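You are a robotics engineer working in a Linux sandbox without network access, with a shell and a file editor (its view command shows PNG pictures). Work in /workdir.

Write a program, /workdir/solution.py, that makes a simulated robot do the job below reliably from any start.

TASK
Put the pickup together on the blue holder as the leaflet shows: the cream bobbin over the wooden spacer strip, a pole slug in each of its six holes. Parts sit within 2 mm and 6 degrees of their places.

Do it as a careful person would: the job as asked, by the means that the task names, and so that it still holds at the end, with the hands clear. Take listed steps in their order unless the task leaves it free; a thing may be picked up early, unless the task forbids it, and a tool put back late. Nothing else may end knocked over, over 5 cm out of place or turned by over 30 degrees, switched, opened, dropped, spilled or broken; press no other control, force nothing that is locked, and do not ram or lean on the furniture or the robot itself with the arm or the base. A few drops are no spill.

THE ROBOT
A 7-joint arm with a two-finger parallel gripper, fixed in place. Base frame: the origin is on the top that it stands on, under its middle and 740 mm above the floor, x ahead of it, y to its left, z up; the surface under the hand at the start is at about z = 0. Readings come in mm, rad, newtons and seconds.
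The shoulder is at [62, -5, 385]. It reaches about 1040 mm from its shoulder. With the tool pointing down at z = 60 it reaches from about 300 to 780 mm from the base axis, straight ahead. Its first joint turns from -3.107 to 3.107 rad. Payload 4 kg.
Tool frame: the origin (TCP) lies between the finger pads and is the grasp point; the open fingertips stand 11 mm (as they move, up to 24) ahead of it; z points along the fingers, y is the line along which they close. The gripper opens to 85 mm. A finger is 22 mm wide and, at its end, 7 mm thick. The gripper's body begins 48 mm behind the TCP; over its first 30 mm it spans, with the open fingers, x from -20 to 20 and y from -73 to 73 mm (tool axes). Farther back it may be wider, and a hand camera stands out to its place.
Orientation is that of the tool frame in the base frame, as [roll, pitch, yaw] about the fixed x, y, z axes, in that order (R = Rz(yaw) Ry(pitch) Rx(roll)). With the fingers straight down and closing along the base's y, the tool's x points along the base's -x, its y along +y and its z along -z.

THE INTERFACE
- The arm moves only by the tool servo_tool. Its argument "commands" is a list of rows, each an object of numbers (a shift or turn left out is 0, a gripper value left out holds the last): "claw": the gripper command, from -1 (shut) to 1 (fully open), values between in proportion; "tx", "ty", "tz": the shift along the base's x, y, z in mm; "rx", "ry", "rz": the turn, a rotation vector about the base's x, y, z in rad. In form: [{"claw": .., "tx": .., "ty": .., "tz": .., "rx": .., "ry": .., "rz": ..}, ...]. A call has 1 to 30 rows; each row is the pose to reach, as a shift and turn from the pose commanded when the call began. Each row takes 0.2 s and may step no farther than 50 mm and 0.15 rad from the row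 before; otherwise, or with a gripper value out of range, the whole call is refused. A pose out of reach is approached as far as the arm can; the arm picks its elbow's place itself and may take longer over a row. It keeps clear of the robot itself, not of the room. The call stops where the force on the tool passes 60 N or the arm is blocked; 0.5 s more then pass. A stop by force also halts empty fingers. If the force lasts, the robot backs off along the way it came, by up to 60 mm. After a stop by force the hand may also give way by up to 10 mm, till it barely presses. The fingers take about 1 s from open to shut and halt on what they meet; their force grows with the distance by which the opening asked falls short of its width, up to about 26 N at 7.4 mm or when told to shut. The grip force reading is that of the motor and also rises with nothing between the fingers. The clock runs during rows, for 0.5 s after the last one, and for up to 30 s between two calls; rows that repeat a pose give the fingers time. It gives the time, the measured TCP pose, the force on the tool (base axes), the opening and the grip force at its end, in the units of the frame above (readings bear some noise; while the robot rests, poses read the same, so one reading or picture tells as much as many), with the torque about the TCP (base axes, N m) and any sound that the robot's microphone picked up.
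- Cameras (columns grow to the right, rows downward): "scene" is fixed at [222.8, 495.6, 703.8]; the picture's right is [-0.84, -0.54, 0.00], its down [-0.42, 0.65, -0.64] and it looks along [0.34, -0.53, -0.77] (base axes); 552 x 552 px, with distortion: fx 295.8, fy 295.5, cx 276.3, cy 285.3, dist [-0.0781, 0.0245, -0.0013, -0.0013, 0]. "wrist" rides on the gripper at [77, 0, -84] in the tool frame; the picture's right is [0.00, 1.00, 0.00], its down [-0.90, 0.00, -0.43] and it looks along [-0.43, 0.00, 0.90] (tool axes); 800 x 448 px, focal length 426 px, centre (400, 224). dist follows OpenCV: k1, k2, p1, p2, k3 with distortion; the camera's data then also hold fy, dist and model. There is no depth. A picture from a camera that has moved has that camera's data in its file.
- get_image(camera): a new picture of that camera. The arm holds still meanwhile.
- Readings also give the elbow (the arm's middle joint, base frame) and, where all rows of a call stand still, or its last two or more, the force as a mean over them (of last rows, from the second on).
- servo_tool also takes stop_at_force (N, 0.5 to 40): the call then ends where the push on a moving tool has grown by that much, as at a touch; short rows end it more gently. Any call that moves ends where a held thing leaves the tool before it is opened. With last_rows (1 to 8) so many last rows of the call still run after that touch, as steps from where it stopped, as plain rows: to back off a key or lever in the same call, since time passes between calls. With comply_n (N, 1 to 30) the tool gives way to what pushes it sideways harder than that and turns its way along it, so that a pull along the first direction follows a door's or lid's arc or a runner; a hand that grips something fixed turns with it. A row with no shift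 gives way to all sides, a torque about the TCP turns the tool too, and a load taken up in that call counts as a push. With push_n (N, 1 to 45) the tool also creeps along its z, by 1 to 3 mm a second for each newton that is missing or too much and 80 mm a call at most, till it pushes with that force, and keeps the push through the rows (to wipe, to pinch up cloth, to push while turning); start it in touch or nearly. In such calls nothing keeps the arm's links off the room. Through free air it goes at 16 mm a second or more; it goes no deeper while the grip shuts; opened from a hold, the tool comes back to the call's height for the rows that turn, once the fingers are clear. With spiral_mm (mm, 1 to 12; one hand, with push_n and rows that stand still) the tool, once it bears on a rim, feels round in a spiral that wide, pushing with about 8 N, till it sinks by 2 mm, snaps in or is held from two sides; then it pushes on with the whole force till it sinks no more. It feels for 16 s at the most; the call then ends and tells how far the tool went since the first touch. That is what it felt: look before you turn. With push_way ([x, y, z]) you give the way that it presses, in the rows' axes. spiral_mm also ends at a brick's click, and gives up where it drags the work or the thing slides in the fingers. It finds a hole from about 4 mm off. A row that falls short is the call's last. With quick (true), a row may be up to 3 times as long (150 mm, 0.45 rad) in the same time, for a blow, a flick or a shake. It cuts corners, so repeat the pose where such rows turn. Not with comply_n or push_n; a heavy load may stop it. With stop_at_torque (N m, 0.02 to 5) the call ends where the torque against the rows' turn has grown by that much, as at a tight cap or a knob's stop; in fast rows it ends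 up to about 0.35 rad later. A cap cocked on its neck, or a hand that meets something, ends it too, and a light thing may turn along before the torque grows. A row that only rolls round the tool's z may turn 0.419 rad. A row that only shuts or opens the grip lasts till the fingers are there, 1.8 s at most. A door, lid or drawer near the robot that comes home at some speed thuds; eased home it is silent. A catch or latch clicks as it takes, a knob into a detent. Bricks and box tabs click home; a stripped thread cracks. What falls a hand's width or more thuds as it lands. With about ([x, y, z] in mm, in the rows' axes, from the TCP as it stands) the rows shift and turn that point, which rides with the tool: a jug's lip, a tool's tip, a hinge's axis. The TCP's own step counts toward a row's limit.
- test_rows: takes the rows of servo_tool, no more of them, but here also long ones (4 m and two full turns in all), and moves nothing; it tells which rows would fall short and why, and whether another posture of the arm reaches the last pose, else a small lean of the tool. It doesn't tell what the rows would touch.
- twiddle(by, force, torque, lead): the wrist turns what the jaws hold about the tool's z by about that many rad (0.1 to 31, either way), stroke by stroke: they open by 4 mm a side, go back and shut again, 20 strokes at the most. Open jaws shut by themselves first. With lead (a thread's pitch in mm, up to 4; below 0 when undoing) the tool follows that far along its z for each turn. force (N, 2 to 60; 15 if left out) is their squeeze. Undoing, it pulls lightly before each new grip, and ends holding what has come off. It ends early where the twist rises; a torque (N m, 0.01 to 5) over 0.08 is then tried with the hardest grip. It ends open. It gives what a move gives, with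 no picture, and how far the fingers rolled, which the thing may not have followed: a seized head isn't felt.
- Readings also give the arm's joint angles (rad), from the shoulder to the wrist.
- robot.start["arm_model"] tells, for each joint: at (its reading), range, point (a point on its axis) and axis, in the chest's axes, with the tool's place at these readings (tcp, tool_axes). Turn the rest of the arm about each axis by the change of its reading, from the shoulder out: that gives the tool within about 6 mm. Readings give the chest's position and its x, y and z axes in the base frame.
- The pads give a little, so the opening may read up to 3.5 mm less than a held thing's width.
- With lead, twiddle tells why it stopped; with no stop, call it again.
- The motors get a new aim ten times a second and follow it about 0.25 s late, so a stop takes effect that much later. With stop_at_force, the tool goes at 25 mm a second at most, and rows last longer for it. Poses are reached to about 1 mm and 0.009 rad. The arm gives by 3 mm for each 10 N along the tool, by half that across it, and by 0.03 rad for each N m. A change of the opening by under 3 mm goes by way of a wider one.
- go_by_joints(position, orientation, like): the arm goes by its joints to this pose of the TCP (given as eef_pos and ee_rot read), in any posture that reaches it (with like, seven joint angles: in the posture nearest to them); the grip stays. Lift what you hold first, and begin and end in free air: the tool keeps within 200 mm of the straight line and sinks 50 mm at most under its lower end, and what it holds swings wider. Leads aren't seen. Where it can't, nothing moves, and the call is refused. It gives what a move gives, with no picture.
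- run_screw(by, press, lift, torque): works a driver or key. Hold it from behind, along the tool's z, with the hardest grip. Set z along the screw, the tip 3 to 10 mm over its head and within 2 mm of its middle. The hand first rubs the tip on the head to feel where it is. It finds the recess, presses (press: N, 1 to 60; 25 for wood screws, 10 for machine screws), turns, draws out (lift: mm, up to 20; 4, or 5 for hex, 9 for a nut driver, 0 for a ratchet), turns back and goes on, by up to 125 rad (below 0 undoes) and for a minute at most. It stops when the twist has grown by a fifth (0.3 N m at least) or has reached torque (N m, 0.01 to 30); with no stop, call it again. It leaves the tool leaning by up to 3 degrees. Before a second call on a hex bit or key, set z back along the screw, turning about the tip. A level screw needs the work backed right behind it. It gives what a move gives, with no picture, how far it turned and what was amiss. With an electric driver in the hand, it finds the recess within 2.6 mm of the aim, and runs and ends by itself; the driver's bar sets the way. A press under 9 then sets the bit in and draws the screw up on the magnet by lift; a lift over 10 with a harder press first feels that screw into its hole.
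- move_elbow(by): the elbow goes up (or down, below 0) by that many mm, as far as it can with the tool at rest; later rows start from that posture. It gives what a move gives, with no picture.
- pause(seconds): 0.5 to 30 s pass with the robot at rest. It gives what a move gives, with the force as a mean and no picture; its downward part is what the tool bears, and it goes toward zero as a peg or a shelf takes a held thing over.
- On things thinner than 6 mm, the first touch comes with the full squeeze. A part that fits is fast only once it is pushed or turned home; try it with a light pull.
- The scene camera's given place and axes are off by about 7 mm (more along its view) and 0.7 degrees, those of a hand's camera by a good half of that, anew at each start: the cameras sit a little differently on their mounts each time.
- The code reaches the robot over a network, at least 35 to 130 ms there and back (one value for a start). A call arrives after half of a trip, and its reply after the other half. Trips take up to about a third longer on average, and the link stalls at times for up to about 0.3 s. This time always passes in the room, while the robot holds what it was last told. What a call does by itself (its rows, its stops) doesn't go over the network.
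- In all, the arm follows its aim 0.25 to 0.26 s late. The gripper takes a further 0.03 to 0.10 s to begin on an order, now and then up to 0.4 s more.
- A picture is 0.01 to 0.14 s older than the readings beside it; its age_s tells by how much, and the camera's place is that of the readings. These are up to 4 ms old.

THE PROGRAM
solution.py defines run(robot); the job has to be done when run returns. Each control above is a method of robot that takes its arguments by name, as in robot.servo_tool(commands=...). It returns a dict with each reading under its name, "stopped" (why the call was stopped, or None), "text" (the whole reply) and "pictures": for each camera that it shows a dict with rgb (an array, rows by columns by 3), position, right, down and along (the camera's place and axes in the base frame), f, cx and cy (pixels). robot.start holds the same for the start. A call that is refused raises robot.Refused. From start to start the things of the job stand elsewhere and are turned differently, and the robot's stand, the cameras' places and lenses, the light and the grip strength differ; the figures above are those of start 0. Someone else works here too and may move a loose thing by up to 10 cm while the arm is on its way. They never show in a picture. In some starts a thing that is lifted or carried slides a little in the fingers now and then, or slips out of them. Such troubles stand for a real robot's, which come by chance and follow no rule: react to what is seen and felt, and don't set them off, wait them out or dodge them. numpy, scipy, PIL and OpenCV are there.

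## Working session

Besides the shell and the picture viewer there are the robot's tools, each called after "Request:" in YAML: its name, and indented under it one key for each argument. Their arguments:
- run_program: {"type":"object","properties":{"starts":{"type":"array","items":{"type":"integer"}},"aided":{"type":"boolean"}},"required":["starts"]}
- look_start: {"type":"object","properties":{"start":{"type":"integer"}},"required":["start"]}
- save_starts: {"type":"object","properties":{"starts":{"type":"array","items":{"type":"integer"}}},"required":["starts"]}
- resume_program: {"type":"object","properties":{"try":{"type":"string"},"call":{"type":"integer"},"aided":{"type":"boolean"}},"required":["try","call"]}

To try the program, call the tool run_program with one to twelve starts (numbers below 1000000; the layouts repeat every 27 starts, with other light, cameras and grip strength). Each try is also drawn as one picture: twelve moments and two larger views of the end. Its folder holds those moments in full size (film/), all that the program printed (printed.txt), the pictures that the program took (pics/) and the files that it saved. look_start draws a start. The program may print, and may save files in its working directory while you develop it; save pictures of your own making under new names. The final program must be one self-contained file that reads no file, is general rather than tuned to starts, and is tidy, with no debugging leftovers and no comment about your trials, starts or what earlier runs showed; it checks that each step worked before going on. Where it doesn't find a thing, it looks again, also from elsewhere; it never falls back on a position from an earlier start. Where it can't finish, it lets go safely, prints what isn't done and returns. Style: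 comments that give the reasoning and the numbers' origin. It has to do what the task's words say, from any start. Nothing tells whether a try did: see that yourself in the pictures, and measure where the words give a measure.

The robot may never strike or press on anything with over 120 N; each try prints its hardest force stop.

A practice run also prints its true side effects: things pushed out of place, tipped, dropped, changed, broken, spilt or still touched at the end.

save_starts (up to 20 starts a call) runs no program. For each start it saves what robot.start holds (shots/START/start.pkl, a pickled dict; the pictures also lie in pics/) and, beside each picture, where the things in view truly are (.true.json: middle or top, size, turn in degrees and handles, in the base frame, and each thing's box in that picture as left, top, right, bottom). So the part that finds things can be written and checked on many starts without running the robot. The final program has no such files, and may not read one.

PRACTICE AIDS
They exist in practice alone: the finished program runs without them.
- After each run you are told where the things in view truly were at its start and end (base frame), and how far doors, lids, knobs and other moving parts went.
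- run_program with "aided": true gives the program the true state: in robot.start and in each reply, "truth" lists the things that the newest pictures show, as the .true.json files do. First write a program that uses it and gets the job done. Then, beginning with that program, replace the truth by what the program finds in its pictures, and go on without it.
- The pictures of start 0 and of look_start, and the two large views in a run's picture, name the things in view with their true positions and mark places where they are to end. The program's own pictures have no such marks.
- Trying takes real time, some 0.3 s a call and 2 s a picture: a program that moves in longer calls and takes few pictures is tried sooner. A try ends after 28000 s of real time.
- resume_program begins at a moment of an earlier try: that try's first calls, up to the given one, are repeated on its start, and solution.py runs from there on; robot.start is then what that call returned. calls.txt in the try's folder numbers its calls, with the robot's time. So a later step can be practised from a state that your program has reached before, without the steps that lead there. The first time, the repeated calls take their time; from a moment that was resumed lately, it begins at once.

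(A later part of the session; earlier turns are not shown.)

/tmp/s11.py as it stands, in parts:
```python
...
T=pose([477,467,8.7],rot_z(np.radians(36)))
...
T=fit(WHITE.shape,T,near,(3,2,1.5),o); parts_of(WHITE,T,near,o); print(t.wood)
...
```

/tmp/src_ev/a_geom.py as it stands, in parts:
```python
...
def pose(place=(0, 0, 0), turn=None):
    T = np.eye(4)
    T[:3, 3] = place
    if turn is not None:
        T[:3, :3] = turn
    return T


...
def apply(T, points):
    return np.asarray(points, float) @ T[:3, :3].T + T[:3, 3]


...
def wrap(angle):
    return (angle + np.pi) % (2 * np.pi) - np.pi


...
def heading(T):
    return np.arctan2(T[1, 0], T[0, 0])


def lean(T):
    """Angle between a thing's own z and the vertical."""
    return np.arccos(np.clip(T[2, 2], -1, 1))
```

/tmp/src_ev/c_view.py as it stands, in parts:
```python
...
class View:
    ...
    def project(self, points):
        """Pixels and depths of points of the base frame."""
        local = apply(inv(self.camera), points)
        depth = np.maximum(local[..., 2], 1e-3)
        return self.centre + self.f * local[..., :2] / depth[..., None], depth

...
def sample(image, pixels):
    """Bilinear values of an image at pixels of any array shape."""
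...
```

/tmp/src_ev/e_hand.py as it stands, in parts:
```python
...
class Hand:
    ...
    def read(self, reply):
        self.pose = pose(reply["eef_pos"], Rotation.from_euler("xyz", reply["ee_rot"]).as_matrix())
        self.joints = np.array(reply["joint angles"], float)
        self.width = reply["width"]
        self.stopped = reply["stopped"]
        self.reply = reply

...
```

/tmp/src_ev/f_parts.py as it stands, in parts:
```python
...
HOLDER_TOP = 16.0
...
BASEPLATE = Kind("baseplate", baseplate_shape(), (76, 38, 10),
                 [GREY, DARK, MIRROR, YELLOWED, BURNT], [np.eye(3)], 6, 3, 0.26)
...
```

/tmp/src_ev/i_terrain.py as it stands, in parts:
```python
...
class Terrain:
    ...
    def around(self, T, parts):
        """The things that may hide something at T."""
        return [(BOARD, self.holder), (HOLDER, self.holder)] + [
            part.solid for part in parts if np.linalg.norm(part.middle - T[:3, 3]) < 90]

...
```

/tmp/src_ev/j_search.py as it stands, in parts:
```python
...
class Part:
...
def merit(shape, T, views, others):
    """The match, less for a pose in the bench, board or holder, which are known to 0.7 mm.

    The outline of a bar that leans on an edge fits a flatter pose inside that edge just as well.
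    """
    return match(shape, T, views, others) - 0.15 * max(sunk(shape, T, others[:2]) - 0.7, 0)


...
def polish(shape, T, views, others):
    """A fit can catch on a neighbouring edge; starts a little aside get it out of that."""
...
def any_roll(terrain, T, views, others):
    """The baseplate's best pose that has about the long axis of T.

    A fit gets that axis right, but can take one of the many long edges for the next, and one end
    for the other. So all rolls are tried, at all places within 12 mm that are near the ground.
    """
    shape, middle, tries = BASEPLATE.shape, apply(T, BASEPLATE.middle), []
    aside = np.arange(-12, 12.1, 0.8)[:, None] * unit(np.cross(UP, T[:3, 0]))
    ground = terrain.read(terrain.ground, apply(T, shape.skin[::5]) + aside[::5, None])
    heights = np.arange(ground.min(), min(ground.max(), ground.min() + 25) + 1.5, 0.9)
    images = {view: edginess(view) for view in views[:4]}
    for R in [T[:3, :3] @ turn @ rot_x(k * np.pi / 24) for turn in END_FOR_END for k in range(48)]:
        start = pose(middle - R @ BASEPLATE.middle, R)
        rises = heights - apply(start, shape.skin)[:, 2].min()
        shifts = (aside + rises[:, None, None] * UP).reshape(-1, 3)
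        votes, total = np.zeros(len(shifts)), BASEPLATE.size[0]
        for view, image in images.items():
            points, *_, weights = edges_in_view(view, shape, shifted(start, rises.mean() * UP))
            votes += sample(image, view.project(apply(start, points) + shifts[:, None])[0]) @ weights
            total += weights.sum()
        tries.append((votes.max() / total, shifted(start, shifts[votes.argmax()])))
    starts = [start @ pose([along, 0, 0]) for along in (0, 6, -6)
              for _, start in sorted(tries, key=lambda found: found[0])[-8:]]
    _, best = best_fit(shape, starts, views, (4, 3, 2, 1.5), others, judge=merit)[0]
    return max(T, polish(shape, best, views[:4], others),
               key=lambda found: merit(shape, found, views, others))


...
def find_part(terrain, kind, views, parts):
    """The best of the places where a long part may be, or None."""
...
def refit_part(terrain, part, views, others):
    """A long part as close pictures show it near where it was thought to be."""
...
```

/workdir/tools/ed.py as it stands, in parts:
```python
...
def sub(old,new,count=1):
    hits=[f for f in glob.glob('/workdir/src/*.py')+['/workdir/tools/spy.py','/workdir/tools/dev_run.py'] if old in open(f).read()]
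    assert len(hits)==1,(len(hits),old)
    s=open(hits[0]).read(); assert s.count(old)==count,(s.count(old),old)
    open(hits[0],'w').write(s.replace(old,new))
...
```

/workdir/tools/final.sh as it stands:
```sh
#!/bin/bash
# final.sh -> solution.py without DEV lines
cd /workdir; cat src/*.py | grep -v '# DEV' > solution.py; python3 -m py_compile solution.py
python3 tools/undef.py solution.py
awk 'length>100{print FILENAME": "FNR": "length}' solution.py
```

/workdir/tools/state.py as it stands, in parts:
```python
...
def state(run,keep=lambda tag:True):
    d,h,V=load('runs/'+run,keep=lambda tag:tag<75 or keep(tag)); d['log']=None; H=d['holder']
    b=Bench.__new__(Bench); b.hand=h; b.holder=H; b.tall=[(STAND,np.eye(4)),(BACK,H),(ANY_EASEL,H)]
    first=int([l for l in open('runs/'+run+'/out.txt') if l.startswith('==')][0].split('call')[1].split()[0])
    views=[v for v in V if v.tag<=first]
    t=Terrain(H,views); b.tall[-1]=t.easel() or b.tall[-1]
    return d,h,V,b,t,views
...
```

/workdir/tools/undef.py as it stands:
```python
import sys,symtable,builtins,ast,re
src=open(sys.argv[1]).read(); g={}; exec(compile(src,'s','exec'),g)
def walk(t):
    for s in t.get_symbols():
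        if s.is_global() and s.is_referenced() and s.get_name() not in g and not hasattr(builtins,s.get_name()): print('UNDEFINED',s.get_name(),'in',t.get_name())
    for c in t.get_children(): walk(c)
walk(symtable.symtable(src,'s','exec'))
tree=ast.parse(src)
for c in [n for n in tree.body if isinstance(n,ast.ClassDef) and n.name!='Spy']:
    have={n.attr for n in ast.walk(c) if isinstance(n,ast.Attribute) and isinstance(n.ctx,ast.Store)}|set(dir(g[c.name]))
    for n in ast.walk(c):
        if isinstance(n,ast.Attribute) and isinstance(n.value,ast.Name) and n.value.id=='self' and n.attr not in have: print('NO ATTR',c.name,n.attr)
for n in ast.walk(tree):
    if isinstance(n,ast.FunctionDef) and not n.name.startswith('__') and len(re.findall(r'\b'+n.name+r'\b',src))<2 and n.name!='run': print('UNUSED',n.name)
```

```bash
cd /workdir; sed -n 385,440p src/j_search.py; grep -n "refit_part" src/*.py; grep -n "def merit" -A22 src/*.py; grep -n "^def match" -A28 src/*.py
```

```text
    """
    votes = 0
    for view in views:
        facing = unit(apply(inv(T), view.eye) - BLACK.middle)[2]
        z = 12.7 if facing > 0 else -0.7
        heads, flange = (view.shows(apply(T, [(x, y, z) for x in HOLE_XS for y in ys]))
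                         for ys in ((-1.2, 1.2), (-6.5, 6.5)))
        if abs(facing) > 0.25 and min(heads[1].sum(), flange[1].sum()) > 5:
            heads, flange = (np.median(sample(view.image, pixels[shown])) + 0.03
                             for pixels, shown in (heads, flange))
            votes += facing * np.clip(np.log(heads / flange) - 0.25, -0.25, 0.5)
    return votes >= 0


def refit_part(terrain, part, views, others):
    """A long part as close pictures show it near where it was thought to be."""
    kind, shape = part.kind, part.kind.shape
    score, T = best_fit(shape, [part.pose], views, (6, 4, 3, 2, 1.5, 1.5), others, judge=merit)[0]
    if score < 0.62:
        T = polish(shape, T, views, others)
    if match(shape, T, views, others) < 0.45 or sunk(shape, T, others[:2]) > 1.2:
        R = rot_z(heading(part.pose))
        any_way = fit_any_way(terrain, kind, pose(part.middle - kind.middle, R), views, others)
        T = max(T, any_way, key=lambda found: merit(shape, found, views, others))
    if kind is BASEPLATE:
        T = any_roll(terrain, T, views, others)
    if kind is BLACK and not screws_seen(T, views):
        T = fit(shape, T @ WHITE.turns[2], views, (4, 3, 2, 1.5, 1.5), others)
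    # Shadows make a thin part seem to lean a little. Lying level is the likelier, if it fits.
    face = np.abs(T[2, :3]).argmax()
    R = swing(T[:3, face] * np.sign(T[2, face]), UP) @ T[:3, :3]
    spread = np.r_[5, 5, 5, np.where(np.arange(3) == face, 0.5, 1e-4)]
    score, level = best_fit(shape, [pose(apply(T, kind.middle) - R @ kind.middle, R)], views,
                            (3, 2, 1.5, 1.5), others, spread, merit)[0]
    found = Part(kind, T, likeness(terrain, kind, T, views, others))
    if score > merit(shape, T, views, others) - 0.05:
        found.pose = bedded(terrain, shape, level, views, others)
    return found


def refit_slug(terrain, part, views, others):
    """A slug as close pictures show it near where it was thought to be."""
    T = part.pose @ SLUG.turns[int(part.pose[2, 2] < -0.7)]
    if part.placed:
        # In its hole it shows hardly more than its top. If it stuck halfway, its sides show.
        spread = [2, 2, 1, 0.002, 0.002, 0.002]
        score, high = best_fit(SLUG.shape, [pose(T[:3, 3] + rise * UP) for rise in (3, 6, 9, 12)],
                               views, (4, 3, 2, 1.5, 1.5), others, spread)[0]
        print(f"  stuck? {score:.2f}", (high - T)[:3, 3].round(1), filled(views, T))  # DEV
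        if score > 0.5 and high[2, 3] > T[2, 3] + 2.5:
            return Part(SLUG, high, score)
        return Part(SLUG, T, float(filled(views, T)))
    if T[2, 2] > 0.7:
        gap = terrain.gap_under(SLUG.shape, T)
        starts = [pose(T[:3, 3] - drop * UP) for drop in ((gap,) if abs(gap) < 4 else (0, gap))]
    else:
src/j_search.py:399:def refit_part(terrain, part, views, others):
src/l_job.py:96:        refit = refit_slug if part.kind is SLUG else refit_part
src/j_search.py:170:def merit(shape, T, views, others):
src/j_search.py-171-    """The match, less for a pose in the bench, board or holder, which are known to 0.7 mm.
src/j_search.py-172-
src/j_search.py-173-    The outline of a bar that leans on an edge fits a flatter pose inside that edge just as well.
src/j_search.py-174-    """
src/j_search.py-175-    return match(shape, T, views, others) - 0.15 * max(sunk(shape, T, others[:2]) - 0.7, 0)
src/j_search.py-176-
src/j_search.py-177-
src/j_search.py-178-def best_fit(shape, starts, views, reaches, others, spread=None, judge=match):
src/j_search.py-179-    """Fits from each start; gives (score, pose) of each, the best first."""
src/j_search.py-180-    poses = [fit(shape, start, views, reaches, others, spread=spread) for start in starts]
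src/j_search.py-181-    return sorted(((judge(shape, T, views, others), T) for T in poses), key=lambda f: -f[0])
src/j_search.py-182-
src/j_search.py-183-
src/j_search.py-184-def polish(shape, T, views, others):
src/j_search.py-185-    """A fit can catch on a neighbouring edge; starts a little aside get it out of that."""
src/j_search.py-186-    steps = np.diag([3, 2.5, 2.5, 0.2, 0.06, 0.06])
src/j_search.py-187-    score, T = best_fit(shape, [T], views, (4, 3, 2, 2, 1.5, 1.5), others, judge=merit)[0]
src/j_search.py-188-    for _ in range(3):
src/j_search.py-189-        starts = [nudge(T, sign * step) for step in steps for sign in (1, -1)]
src/j_search.py-190-        better, found = best_fit(shape, starts, views, (4, 3, 2, 1.5), others, judge=merit)[0]
src/j_search.py-191-        if better < score + 0.02:
src/j_search.py-192-            break
src/d_fit.py:23:def match(shape, T, views, others=(), least=12):
src/d_fit.py-24-    """The share of the shape's edges, 0 to 1, that the pictures show where they should be."""
src/d_fit.py-25-    found = total = 0.0
src/d_fit.py-26-    for view in views:
src/d_fit.py-27-        _, _, pixels, normals, weights = edges_in_view(view, shape, T, others)
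src/d_fit.py-28-        miss, clear = find_edges(view, pixels, normals, 1.5)
src/d_fit.py-29-        found += (weights * clear * np.exp(-(miss / 1.0) ** 2)).sum()
src/d_fit.py-30-        total += weights.sum()
src/d_fit.py-31-    return found / max(total, least)
src/d_fit.py-32-
src/d_fit.py-33-
src/d_fit.py-34-def calibrate(hand, shape, T, views, reaches, spread):
src/d_fit.py-35-    """Fits the camera's mount error together with the pose of a thing that stands still.
src/d_fit.py-36-
src/d_fit.py-37-    The pictures have to come from several sides, since only a turn of the hand tells the two
src/d_fit.py-38-    apart. The mount is off by about 4 mm and 0.007 rad. The thing alone leaves up to 1 mm of error
src/d_fit.py-39-    to the side, just where it matters: at the fingers. A picture of the shut fingers removes it.
src/d_fit.py-40-    """
src/d_fit.py-41-    prior = T
src/d_fit.py-42-    pull = np.diag(1 / np.square(np.r_[spread, 4, 4, 4, 0.007, 0.007, 0.007]))
src/d_fit.py-43-    for reach in reaches:
src/d_fit.py-44-        normal = pull.copy()
src/d_fit.py-45-        right = pull @ np.r_[offset(T, prior), offset(hand.mount_error, np.eye(4))]
src/d_fit.py-46-        for view in views:
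src/d_fit.py-47-            seen = (SHUT_FINGERS, view.tool) if view.width < 1 else (shape, T)
src/d_fit.py-48-            miss, weights, clear, by_thing, by_mount = edge_terms(view, *seen, reach)
src/d_fit.py-49-            weights = weights * clear / (1 + (miss / (0.35 * reach)) ** 2)
src/d_fit.py-50-            both = np.c_[by_thing, by_mount]
src/d_fit.py-51-            if view.width < 1:
```

```bash
cd /workdir; ps aux | grep evbp | head; cat > /tmp/ev1.py <<'E'
exec(open('/workdir/tools/state.py').read())
import re
cv2.setNumThreads(1); K=BASEPLATE; name='pickup baseplate'
def truth(W):
    L=[x for v in W for x in v.truth if x['name']==name]
    return L[0] if L else None
def err(T,tr): return f"e {np.linalg.norm(apply(T,[0,0,11])-tr['centre']):.1f} a {abs(np.degrees(lean(T))-tr['tilt']):.0f} y {abs(np.degrees(wrap(heading(T)-np.radians(tr['yaw'])))):.0f}"
run=sys.argv[1]; txt=open(f'runs/{run}/out.txt').read()
marks=[int(m) for m in re.findall(r'== baseplate call (\d+)',txt)]
d,h,V,b,t,views=state(run,lambda tag:any(n<tag<n+14 for n in marks)); t0=time.time()
_a=any_roll
cur=[None]
def any_roll(terrain,T,views,others):
    F=_a(terrain,T,views,others)
    print('   roll', f'{merit(K.shape,T,views,others):.2f}',err(T,cur[0]),'->',f'{merit(K.shape,F,views,others):.2f}',err(F,cur[0]))
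    return F
cur[0]=truth(views)
p=find_part(t,K,views,[]); tr=truth(views)
W=[v for v in V if v.tag>marks[0]][:3]; tr2=truth(W); cur[0]=tr2; print('close')
q=refit_part(t,p,W,t.around(p.pose,[])); print(q.score,err(q.pose,tr2))
W=[v for v in V if v.tag>marks[-1]][:3]; tr2=truth(W); cur[0]=tr2; print('seat',len(W))
s=Part(K,t.holder@pose([0,0,HOLDER_TOP]),1); q=refit_part(t,s,W,t.around(s.pose,[])); print(q.score,err(q.pose,tr2))
E
cat tools/state.py | head -20; (timeout 400 python3 /tmp/ev1.py 032_start113 > /tmp/o1 2>&1 &  timeout 400 python3 /tmp/ev1.py 033_start122 > /tmp/o2 2>&1; wait); cat /tmp/o1 /tmp/o2; tail -5 /tmp/evbp.txt
```

```text
agent    12737  0.0  0.0   3528  2412 ?        S    01:48   0:00 xargs -P2 -n1 timeout 300 nice python3 tools/evbp.py
agent    13003  0.0  0.0   7696  3212 ?        S    02:05   0:00 timeout 300 nice python3 tools/evbp.py 044_start242
agent    13007  0.0  0.0   7696  3224 ?        S    02:06   0:00 timeout 300 nice python3 tools/evbp.py 044_start268
agent    13090  0.0  0.0   4320  2652 ?        S    02:06   0:00 grep evbp
# state.py: rebuild a Job-like state offline from a log
exec(open('/workdir/tools/ds.py').read())
import resource
def state(run,keep=lambda tag:True):
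    d,h,V=load('runs/'+run,keep=lambda tag:tag<75 or keep(tag)); d['log']=None; H=d['holder']
    b=Bench.__new__(Bench); b.hand=h; b.holder=H; b.tall=[(STAND,np.eye(4)),(BACK,H),(ANY_EASEL,H)]
    first=int([l for l in open('runs/'+run+'/out.txt') if l.startswith('==')][0].split('call')[1].split()[0])
    views=[v for v in V if v.tag<=first]
    t=Terrain(H,views); b.tall[-1]=t.easel() or b.tall[-1]
    return d,h,V,b,t,views
def built(H):
    P=H@pose([0,0,HOLDER_TOP]); parts=[Part(BASEPLATE,P,1),Part(SPACER,P@pose([0,PIN_Y,PLATE_TOP]),1),Part(BLACK,P@pose([0,-PIN_Y,PLATE_TOP+4]),1),Part(WHITE,P@pose([0,PIN_Y,PLATE_TOP+4]),1)]
    for p in parts: p.seated=True
    return parts
   roll 0.54 e 1.1 a 1 y 0 -> 0.54 e 1.1 a 1 y 0
   roll 0.19 e 28.4 a 6 y 1 -> 0.25 e 23.1 a 176 y 0
   roll 0.23 e 29.4 a 2 y 1 -> 0.29 e 19.9 a 178 y 0
   roll 0.15 e 298.1 a 10 y 6 -> 0.22 e 293.9 a 144 y 6
   roll 0.13 e 234.6 a 23 y 39 -> 0.24 e 234.6 a 180 y 40
close
   roll 0.54 e 1.4 a 0 y 0 -> 0.55 e 6.9 a 179 y 180
0.4378184197048911 e 6.9 a 179 y 180
seat 3
   roll 0.46 e 1.5 a 1 y 0 -> 0.46 e 1.5 a 1 y 0
0.4416998075482095 e 1.2 a 0 y 0
   roll 0.44 e 2.1 a 0 y 1 -> 0.44 e 1.8 a 0 y 1
   roll 0.20 e 228.3 a 41 y 85 -> 0.29 e 237.4 a 136 y 96
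   roll 0.15 e 471.6 a 17 y 8 -> 0.27 e 476.8 a 106 y 9
   roll 0.22 e 373.0 a 170 y 19 -> 0.22 e 372.7 a 171 y 19
   roll 0.18 e 249.5 a 27 y 84 -> 0.28 e 245.2 a 133 y 84
   roll 0.15 e 38.5 a 3 y 0 -> 0.18 e 38.7 a 79 y 0
close
   roll 0.49 e 0.7 a 0 y 1 -> 0.50 e 0.7 a 0 y 1
0.3896610151100009 e 0.7 a 0 y 1
seat 3
   roll 0.49 e 1.2 a 1 y 0 -> 0.51 e 4.5 a 178 y 0
0.4414208811829626 e 4.1 a 180 y 0
043_start262 tilt  0 0.69 e 0.6 a 0 y 0 3s | false 0.24 lean 127 [177,126,20] | close 0.59 e 0.7 a 0 y 0 | seat 0.60 e 0.7 a 0 y 0
043_start289 tilt  0 0.58 e 0.5 a 0 y 0 14s | false 0.19 lean 150 [177,122,14] | seat 0.37 e 0.5 a 0 y 1
043_start296 tilt  0 0.62 e 0.8 a 0 y 0 3s | false 0.20 lean 138 [-51,198,10] | close 0.47 e 0.5 a 0 y 0 | seat 0.55 e 0.3 a 0 y 0
044_start229 tilt  6 0.69 e 0.2 a 0 y 0 6s | false 0.26 lean 148 [-110,-11,25] | close 0.63 e 0.3 a 0 y 0 | seat 0.55 e 0.8 a 0 y 0
044_start238 tilt  0 0.68 e 0.6 a 0 y 0 3s | false 0.21 lean 114 [-44,198,10] | close 0.57 e 0.4 a 0 y 0 | seat 0.39 e 0.7 a 0 y 0
```

```bash
cd /workdir; pkill xargs; cat > /tmp/e.py <<'E'
exec(open('/workdir/tools/ed.py').read())
sub('src/j_search.py','''    """The baseplate's best pose that has about the long axis of T.

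    A fit gets that axis right, but can take one of the many long edges for the next, and one end
    for the other. So all rolls are tried, at all places within 12 mm that are near the ground.
    """
    shape, middle''','''    """The baseplate's best pose that has about the long axis of T.

    A fit gets that axis right, but can take one of the many long edges for the next, and one end
    for the other. So all rolls are tried, at all places within 12 mm that are near the ground.
    Upside down it has nearly the same outline, so that has to fit clearly better to be believed.
    """
    def rank(shape, found, views, others):
        return merit(shape, found, views, others) - 0.08 * (found[2, 2] < 0 < T[2, 2])

    shape, middle''')
sub('src/j_search.py','''            votes += sample(image, view.project(apply(start, points) + shifts[:, None])[0]) @ weights
''','''            pixels, _ = view.project(apply(start, points) + shifts[:, None])
            votes += sample(image, pixels) @ weights
''')
sub('src/j_search.py','''(4, 3, 2, 1.5), others, judge=merit)[0]
    return max(T, polish(shape, best, views[:4], others),
               key=lambda found: merit(shape, found, views, others))''','''(4, 3, 2, 1.5), others, judge=rank)[0]
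    return max(T, polish(shape, best, views[:4], others),
               key=lambda found: rank(shape, found, views, others))''')
E
cat tools/ed.py; python3 /tmp/e.py; grep -n "def project" -A14 src/*.py; cat tools/mk.sh
```

```text
import glob
def sub(old,new,count=1):
    hits=[f for f in glob.glob('/workdir/src/*.py')+['/workdir/tools/spy.py','/workdir/tools/dev_run.py'] if old in open(f).read()]
    assert len(hits)==1,(len(hits),old)
    s=open(hits[0]).read(); assert s.count(old)==count,(s.count(old),old)
    open(hits[0],'w').write(s.replace(old,new))
def between(a,b,new):
    hits=[f for f in glob.glob('/workdir/src/*.py') if a in open(f).read()]
    assert len(hits)==1,(len(hits),a)
    s=open(hits[0]).read(); assert s.count(a)==1,a
    i=s.index(a); j=s.index(b,i) if b else len(s)
    open(hits[0],'w').write(s[:i]+new+s[j:])
src/c_view.py:48:    def project(self, points):
src/c_view.py-49-        """Pixels and depths of points of the base frame."""
src/c_view.py-50-        local = apply(inv(self.camera), points)
src/c_view.py-51-        depth = np.maximum(local[..., 2], 1e-3)
src/c_view.py-52-        return self.centre + self.f * local[..., :2] / depth[..., None], depth
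src/c_view.py-53-
src/c_view.py-54-    def inside(self, pixels, margin=2):
src/c_view.py-55-        return ((pixels > margin) & (pixels < self.size - 1 - margin)).all(-1)
src/c_view.py-56-
src/c_view.py-57-    def shows(self, points):
src/c_view.py-58-        """Pixels of points, and whether each is in the picture and clear of the fingers."""
src/c_view.py-59-        pixels, depth = self.project(points)
src/c_view.py-60-        shown = self.inside(pixels) & (depth > 30)
src/c_view.py-61-        shown[shown] = sample(self.unhidden, pixels[shown]) > 0.5
src/c_view.py-62-        return pixels, shown
#!/bin/bash
# mk.sh [extra file] -> solution.py
cd /workdir; cat src/*.py $@ > solution.py; python3 -m py_compile solution.py
python3 tools/undef.py solution.pyTraceback (most recent call last):
  File "/tmp/e.py", line 2, in <module>
    sub('src/j_search.py','''    """The baseplate's best pose that has about the long axis of T.
    ~~~^^^^^^^^^^^^^^^^^^^^^^^^^^^^^^^^^^^^^^^^^^^^^^^^^^^^^^^^^^^^^^^^^^^^^^^^^^^^^^^^^^^^^^^^^
    
    
    ...<11 lines>...
    
    
        shape, middle''')
        ^^^^^^^^^^^^^^^^^
  File "<string>", line 4, in sub
AssertionError: (0, 'src/j_search.py')
```

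```bash
cd /workdir; cat tools/dev_drop.py; grep -v "^  " runs/049_start7/out.txt | head -60; echo ------; cat runs/049_start18/out.txt | cut -c1-200 | head -120
```

```text
def _tip(self, plate, rolls, edge):
    """practice only: lays the baseplate down in odd ways"""
    holder = Part(HOLDER_KIND, self.bench.holder, 1)
    for roll in rolls:
        plate = self.fetch(BASEPLATE, holder, plate)
        planner = Planner(self.bench, self.terrain, plate, self.parts, [])
        R = rot_x(roll); rest = pose(-(BASEPLATE.shape.skin @ R[2]).min() * UP, R)
        spots = planner.clear_spots(76, 8)
        goals = [Goal(T @ pose(turn=rot_z(h)) @ rest, 10, 0) for T in spots for h in (0, np.pi)]
        plan = planner.plan(goals)
        print('TIP', roll, plan is not None)
        if plan is None: continue
        try:
            self.pick(plate, plan); self.put(plan, holder)
        except Setback as s:
            print('TIP setback', s); self.recover(plan)
    if plate in self.parts:
        self.parts.remove(plate); self.lost = plate.middle + [25, -20, 0]
    self.terrain.build_ground(self.parts); self.failed = []

def _build(self):
    self.explore()
    holder = Part(HOLDER_KIND, self.bench.holder, 1); plate = None
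    for rolls in MODES:
        if plate: plate.seated = False; self.terrain.build_ground(self.parts)
        _tip(self, plate, rolls, False)
        c = self.hand.robot.calls
        plate = self.fit_in(BASEPLATE, holder, pose([0, 0, HOLDER_TOP]))
        print('SEATED', rolls, self.hand.robot.calls - c, 'calls', dev_true(self, plate))
Job.build = _build
_fetch = Job.fetch
def _short(self, *a):
    if self.searches: raise RuntimeError('searches = 2')
    return _fetch(self, *a)
Job.fetch = _short
MODES = [(1.75, 3.14), (-1.75,)]
TIP 1.75 True
TIP 3.14 True
== baseplate call 111 t 174
== baseplate call 149 t 246
baseplate: it wasn't found
== baseplate call 267 t 415
Stopped: searches = 2.
Not in place: baseplate, spacer strip, magnet, black bobbin, cream bobbin, pole slug, pole slug, pole slug, pole slug, pole slug, pole slug.
t 894 cpu 200 calls 273
------
  refit baseplate 0.63>0.65 moved [-0.4  0.5 -0.3] lean 0.0 T:[-0.2 -0.4  0.1] tilt 0
TIP 1.75 False
  refit baseplate 0.65>0.64 moved [ 0.1  0.1 -0. ] lean 0.0 T:[-0.4 -0.4  0.2] tilt 0
TIP 3.14 False
== baseplate call 71 t 117
  search 6 [(array([706., -32.,  14.]), np.float64(0.66))]
  refit baseplate 0.66>0.66 moved [-0.  -0.   0.2] lean 0.0 T:[-0.3 -0.3  0.1] tilt 0
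  plan cost 0.81 goal 0.0 w 37.8 open 46.8 tip [ 0. -0.  2.] lift 0.0 lean 0>0
  sighted 0.64 [-0.02 -0.01  0.  ] tool off [  0.31  -1.74 -22.62]
  sighted 0.56 [ 0.05 -0.23  0.  ] tool off [-0.01  0.04  0.8 ]
  shut 38.0 [-0.3, -0.6, 0.4]
  grip 38.0 for 37.8
  in hand 0.64 [ 0.15  0.01 -0.18] [-0.1  0.1 -0. ] | 0.66 [-0.22 -0.02 -0.94] [-0.2  0.8  0. ] T:[-0.4  0.1 -0.2] tilt 0
  base 0.61 [ 0.01  0.06 -0.  ] [-0.  0. -0.]
  in hand 0.64 [ 0.02  0.01 -0.12] [-0.   0.2  0. ] | 0.64 [-0.17  0.   -0.43] [-0.   0.4  0. ] T:[-0.1  0.7  0.5] tilt 1
  base 0.71 [-0.27  0.06 -0.  ] [ 0.  -0.   0.1]
  put (0, 0) [0.46 0.28 5.29] True lift 0.0 [-0.6, 0.1, 0.3]
  in hand 0.64 [-0.06  0.05 -0.1 ] [ 0.   0.1 -0. ] | 0.65 [-0.22  0.05 -0.33] [ 0.   0.3 -0. ] T:[-0.   0.1 -0.2] tilt 0
  base 0.68 [ 0.1  -0.21 -0.  ] [ 0. -0.  0.]
  put (0, 0) [0.01 0.8  0.32] True lift 0.0 [-0.4, -0.2, 1.4]
== baseplate call 123 t 178
  base 0.69 [0.22 0.24 0.  ] [ 0. -0. -0.]
  refit baseplate 0.66>0.40 moved [ 0.2 -0.3  0. ] lean 0.0 T:[0.1 0.9 0.2] tilt 0
  miss [-0.05 -0.54  0.  ] [-0.  -0.   0.1]
SEATED (1.75, 3.14) 60 calls T:[0.1 0.9 0.2] tilt 0
  base 0.70 [ 0.1   0.09 -0.  ] [0.  0.  0.1]
  refit baseplate 0.40>0.40 moved [ 0. -0.  0.] lean 0.0 T:[0.1 0.9 0.2] tilt 0
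TIP -1.75 True
  sighted 0.62 [-0.53 -0.26  0.53] tool off [-13.67  -0.99 -14.21]
  sighted 0.52 [ 0.15 -0.06 -0.15] tool off [-0.31  0.24 -0.25]
  shut 70.7 [0.5, -0.1, 1.2]
  grip 70.7 for 70.2
  in hand 0.59 [ 0.07  0.17 -0.07] [ 0.2 -0.   0.3] | 0.60 [ 0.07  0.2  -0.06] [ 0.3 -0.   0.3] T:[-0.3 -0.5 -0.2] tilt 100
  in hand 0.55 [-0.01  0.12 -0.01] [0.1 0.  0. ] | 0.55 [-0.01  0.13 -0.01] [0.2 0.  0. ] T:[-0.5  0.4 -0.4] tilt 101
  put (0, 0) [-0.21 -1.52  0.41] True lift 0.0 [-0.1, 0.4, 0.4]
== baseplate call 155 t 225
  search 6 [(array([ 706., -144.,   26.]), np.float64(0.64))]
  refit baseplate 0.64>0.52 moved [-0.2  0.2 -0.3] lean 180.0 T:[ 0.5  0.6 -0.6] tilt 180
  plan cost 11.47 goal 8 w 70.2 open 79.2 tip [ 0.  12.6  5.3] lift 0.0 lean 52>38
  sighted 0.04 [0. 0. 0.] tool off [ 16.97  -0.7  -10.11]
baseplate: it isn't under the fingers
== baseplate call 180 t 268
  refit baseplate 0.52>0.14 moved [-5.4 -4.8 -0.6] lean 127.4 T:[ 1.1 18.7 -5.5] tilt 180
  search 6 [(array([ 719., -117.,   27.]), np.float64(0.54))]
  refit baseplate 0.54>0.52 moved [-0.1 -0.3 -0.1] lean 180.0 T:[-0.   0.  -0.6] tilt 180
  plan cost 11.06 goal 8 w 70.2 open 79.2 tip [-0.  12.5 15. ] lift 0.0 lean 35>55
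  sighted 0.66 [-0.   -0.34 -0.  ] tool off [ 14.69  -1.73 -19.63]
  sighted 0.45 [0.56 0.18 0.39] tool off [ 3.28 -0.05 -5.03]
baseplate: the fingers met something beside it
== baseplate call 215 t 339
  refit baseplate 0.52>0.52 moved [0.3 0.3 1.7] lean 180.0 T:[0.6 0.  1.1] tilt 180
  plan cost 12.36 goal 8 w 70.2 open 79.2 tip [-0.  10.1  2.2] lift 0.0 lean 52>38
  sighted 0.70 [ 0.55 -0.02  0.7 ] tool off [ 12.01  -0.47 -11.16]
  sighted 0.67 [0.2  0.04 0.26] tool off [-0.39 -0.79 -0.05]
  shut 70.8 [-0.1, -0.5, 0.0]
  grip 70.8 for 70.2
  in hand 0.65 [-0.01  0.15  0.09] [-0.2 -0.1  0.1] | 0.69 [ 0.18 -0.05 -0.2 ] [-1.5 -0.5 -0.1] T:[ 0.9 -0.1 -0.7] tilt 90
  in hand 0.56 [ 0.06 -0.04 -0.01] [-0.1 -0.   0. ] | 0.60 [ 0.21 -0.15 -0.42] [-1.2 -0.1 -0. ] T:[ 1.   0.4 -0.3] tilt 91
  put (0, 0) [ 0.89 -1.39  0.4 ] True lift 0.0 [0.0, -0.3, 1.3]
== baseplate call 240 t 377
  refit baseplate 0.52>0.03 moved [ 6.9  2.1 18.1] lean 180.0 T:[-56.  -44.4  -7.9] tilt 0
  search 6 [(array([399., -40.,   5.]), np.float64(0.69))]
  refit baseplate 0.69>0.49 moved [ 0.  -0.1 -0.2] lean 0.0 T:[0.4 0.5 0. ] tilt 0
  plan cost 0.80 goal 0.0 w 37.8 open 43.8 tip [0. 0. 2.] lift 0.0 lean 0>0
  sighted 0.55 [-0.13 -0.41  0.  ] tool off [  0.12   1.52 -23.93]
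  sighted 0.57 [0.07 0.14 0.  ] tool off [0.04 0.61 0.28]
  shut 38.2 [0.0, 0.1, 0.5]
  grip 38.2 for 37.8
  in hand 0.57 [ 0.22 -0.   -0.12] [ 0.3  0.1 -0.1] | 0.58 [ 0.32  0.09 -0.29] [ 0.8 -0.  -0.1] T:[-0.3 -0.7 -0.2] tilt 1
  base 0.69 [ 0.1  -0.22 -0.  ] [ 0.  -0.   0.1]
  in hand 0.60 [ 0.07  0.04 -0.06] [0.3 0.  0. ] | 0.60 [ 0.14  0.11 -0.18] [ 0.6 -0.1  0. ] T:[-0.4 -0.6  0.2] tilt 1
  base 0.75 [ 0.04 -0.09 -0.  ] [-0.   0.  -0.1]
  put (0, 0) [ 0.11 -0.09  0.41] True lift 0.0 [-0.4, -0.4, -0.4]
== baseplate call 296 t 452
  base 0.69 [ 0.06 -0.22 -0.  ] [ 0.   0.  -0.1]
  refit baseplate 0.49>0.37 moved [-0.1  0.   0. ] lean 0.0 T:[0.3 0.  0.2] tilt 0
  miss [-0.17  0.26  0.01] [-0.  -0.   0.2]
SEATED (-1.75,) 149 calls T:[0.3 0.  0.2] tilt 0
Not in place: spacer strip, magnet, black bobbin, cream bobbin, pole slug, pole slug, pole slug, pole slug, pole slug, pole slug.
t 858 cpu 126 calls 304
```

```bash
cd /workdir; sed -i "s/sub('src\/j_search.py',/sub(/" /tmp/e.py; python3 /tmp/e.py; tools/mk.sh tools/spy.py tools/dev_run.py 2>&1 | tail -3; head -12 tools/ds.py; cat /tmp/evbp.txt | tail -4; (timeout 400 python3 /tmp/ev1.py 032_start113 > /tmp/o1 2>&1 &  timeout 400 python3 /tmp/ev1.py 033_start122 > /tmp/o2 2>&1; wait); cat /tmp/o1 /tmp/o2
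```

```text
UNDEFINED back in top
UNDEFINED sphere in top
UNDEFINED k in top
import sys,pickle,time,glob,os
sys.path.insert(0,'/workdir/tools')
from lib import source
exec(source())
np.set_printoptions(precision=2,suppress=True,linewidth=200)
class FakeHand:
    def __init__(s): s.mount=CAMERA; s.mount_error=np.eye(4); s.width=85; s.spin=0; s.pose=pose([450,200,200],POINT_DOWN)
def load(path,name='log.pkl',keep=lambda tag:True):
    d=pickle.load(open(path+'/'+name,'rb')); h=FakeHand(); V=[]; h.mount_error=d['mount']; h.mount=d.get('given_mount',CAMERA)
    for l in d['log']:
        if not keep(l['tag']): continue
        h.width=l['width']; G=l['given']
044_start229 tilt  6 0.69 e 0.2 a 0 y 0 6s | false 0.26 lean 148 [-110,-11,25] | close 0.63 e 0.3 a 0 y 0 | seat 0.55 e 0.8 a 0 y 0
044_start238 tilt  0 0.68 e 0.6 a 0 y 0 3s | false 0.21 lean 114 [-44,198,10] | close 0.57 e 0.4 a 0 y 0 | seat 0.39 e 0.7 a 0 y 0
044_start242 tilt  0 0.49 e 1.0 a 2 y 0 33s | false 0.18 lean 146 [-92,145,14] | close 0.47 e 1.5 a 0 y 0 | seat 0.66 e 0.8 a 0 y 0
044_start268 tilt  0 0.59 e 0.8 a 0 y 0 3s | false 0.19 lean 160 [-56,193,12] | close 0.67 e 0.3 a 0 y 0 | seat 0.38 e 0.6 a 0 y 0
   roll 0.54 e 1.1 a 1 y 0 -> 0.54 e 1.1 a 1 y 0
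   roll 0.19 e 28.4 a 6 y 1 -> 0.24 e 22.3 a 2 y 0
   roll 0.23 e 29.4 a 2 y 1 -> 0.25 e 23.0 a 2 y 0
   roll 0.15 e 298.1 a 10 y 6 -> 0.19 e 294.7 a 29 y 6
   roll 0.13 e 234.6 a 23 y 39 -> 0.24 e 234.6 a 180 y 40
close
   roll 0.54 e 1.4 a 0 y 0 -> 0.54 e 1.4 a 0 y 0
0.483323477613346 e 0.6 a 0 y 0
seat 3
   roll 0.46 e 1.5 a 1 y 0 -> 0.46 e 1.5 a 1 y 0
0.4416998075482095 e 1.2 a 0 y 0
   roll 0.44 e 2.1 a 0 y 1 -> 0.44 e 1.8 a 0 y 1
   roll 0.20 e 228.3 a 41 y 85 -> 0.29 e 237.4 a 136 y 96
   roll 0.15 e 471.6 a 17 y 8 -> 0.22 e 477.0 a 45 y 171
   roll 0.22 e 373.0 a 170 y 19 -> 0.22 e 372.7 a 171 y 19
   roll 0.18 e 249.5 a 27 y 84 -> 0.28 e 245.2 a 133 y 84
   roll 0.15 e 38.5 a 3 y 0 -> 0.18 e 38.7 a 79 y 0
close
   roll 0.49 e 0.7 a 0 y 1 -> 0.50 e 0.7 a 0 y 1
0.3896610151100009 e 0.7 a 0 y 1
seat 3
   roll 0.49 e 1.2 a 1 y 0 -> 0.52 e 1.2 a 1 y 0
0.4342942665942338 e 0.9 a 0 y 0
```

```bash
cd /workdir; cat tools/evb.py; ls -t /tmp/*.py | head; tools/final.sh 2>&1 | grep -v "in top"; md5sum solution.py; wc -l solution.py
```

```text
# evb.py run : baseplate finder on logged pictures
exec(open('/workdir/tools/pl.py').read())
cv2.setNumThreads(1); K=BASEPLATE
CASES={'046_start1034':[('/tmp/T1034.pkl',(231,233,235),((0,62),(64,112),(113,182),(189,229)))],
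 '047_start1042':[('/tmp/T1042b.pkl',(156,158,160),((97,114),(117,154))),('/tmp/T1042.pkl',(182,299,401),((178,189),(191,233),(236,292),(295,334),(336,394)))]}
for run in sys.argv[1:]:
    P,h,t,V=cached(run); by={p[0]:p for p in P}
    known=[]
    for kind in (BLACK,WHITE,MAGNET):
        p=find_part(t,kind,V,known)
        if p: known.append(p)
    for f,tags,spans in CASES[run]:
        T0=pickle.load(open(f,'rb')); near=[view_of(by[k],h) for k in tags]; others=t.around(T0,[]); rng=np.random.default_rng(0)
        T0=polish(K.shape,T0,near,others)
        def err(T): o=offset(T0,T); return f'{np.linalg.norm(o[:3]):.1f}/{np.linalg.norm(o[3:]):.2f}'
        out=[]; t0=time.time()
        if not os.environ.get('NOCLOSE'):
          for k in range(10):
            S=nudge(T0@pose(turn=rot_z(np.pi*(k%2))),rng.normal(size=6)*[2,5,3,.25,.04,.04])
            r=refit_part(t,Part(K,S,.4),near,others); out.append(f'{err(r.pose)}:{r.score:.2f}')
        print(run,tags,*out,f'{(time.time()-t0)/10:.1f}s',flush=True)
        for lo,hi in spans:
            W=V if lo==0 else [view_of(p,h) for p in P if lo<=p[0]<=hi]; t0=time.time()
            p=find_part(t,K,W,known); r=p and refit_part(t,p,near,others); print('  far',lo,hi,p and f'{err(p.pose)}:{p.score:.2f} > {err(r.pose)}:{r.score:.2f}',f'true {likeness(t,K,T0,best_views(W,K,T0,5),others):.2f}',f'{time.time()-t0:.0f}s',flush=True)
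/tmp/e.py
/tmp/ev1.py
/tmp/a.py
/tmp/prep.py
/tmp/final_v046.py
/tmp/u.py
/tmp/t.py
/tmp/h3.py
/tmp/h2.py
/tmp/h.py
eac5d6a594194fdeb5daae7df6ac24dd  solution.py
2536 solution.py
```

```bash
cd /workdir; cp solution.py /tmp/final_v050.py; rm -rf /tmp/src_v050; cp -r src /tmp/src_v050; (NOCLOSE=1 timeout 540 python3 tools/evb.py 047_start1042 > /tmp/o1 2>&1 &  NOCLOSE=1 timeout 540 python3 tools/evb.py 046_start1034 > /tmp/o2 2>&1; wait); cat /tmp/o1 /tmp/o2
```

```text
047_start1042 (156, 158, 160) 0.0s
  far 97 114 0.8/0.01:0.53 > 0.0/0.00:0.51 true 0.46 31s
  far 117 154 0.2/0.01:0.62 > 0.0/0.00:0.51 true 0.61 10s
047_start1042 (182, 299, 401) 0.0s
  far 178 189 0.6/0.01:0.39 > 1.0/0.02:0.36 true 0.36 31s
  far 191 233 0.8/0.01:0.34 > 0.4/0.01:0.35 true 0.34 31s
  far 236 292 0.6/0.02:0.39 > 1.1/0.02:0.36 true 0.38 36s
  far 295 334 1.5/0.01:0.31 > 2.1/0.06:0.30 true 0.30 35s
  far 336 394 0.6/0.02:0.49 > 1.0/0.02:0.35 true 0.48 34s
046_start1034 (231, 233, 235) 0.0s
  far 0 62 0.7/0.03:0.49 > 0.0/0.00:0.64 true 0.43 32s
  far 64 112 20.6/2.87:0.42 > 0.0/0.00:0.64 true 0.47 41s
  far 113 182 0.5/0.02:0.55 > 0.0/0.00:0.64 true 0.44 34s
  far 189 229 10.1/0.06:0.48 > 0.0/0.00:0.64 true 0.40 30s
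```

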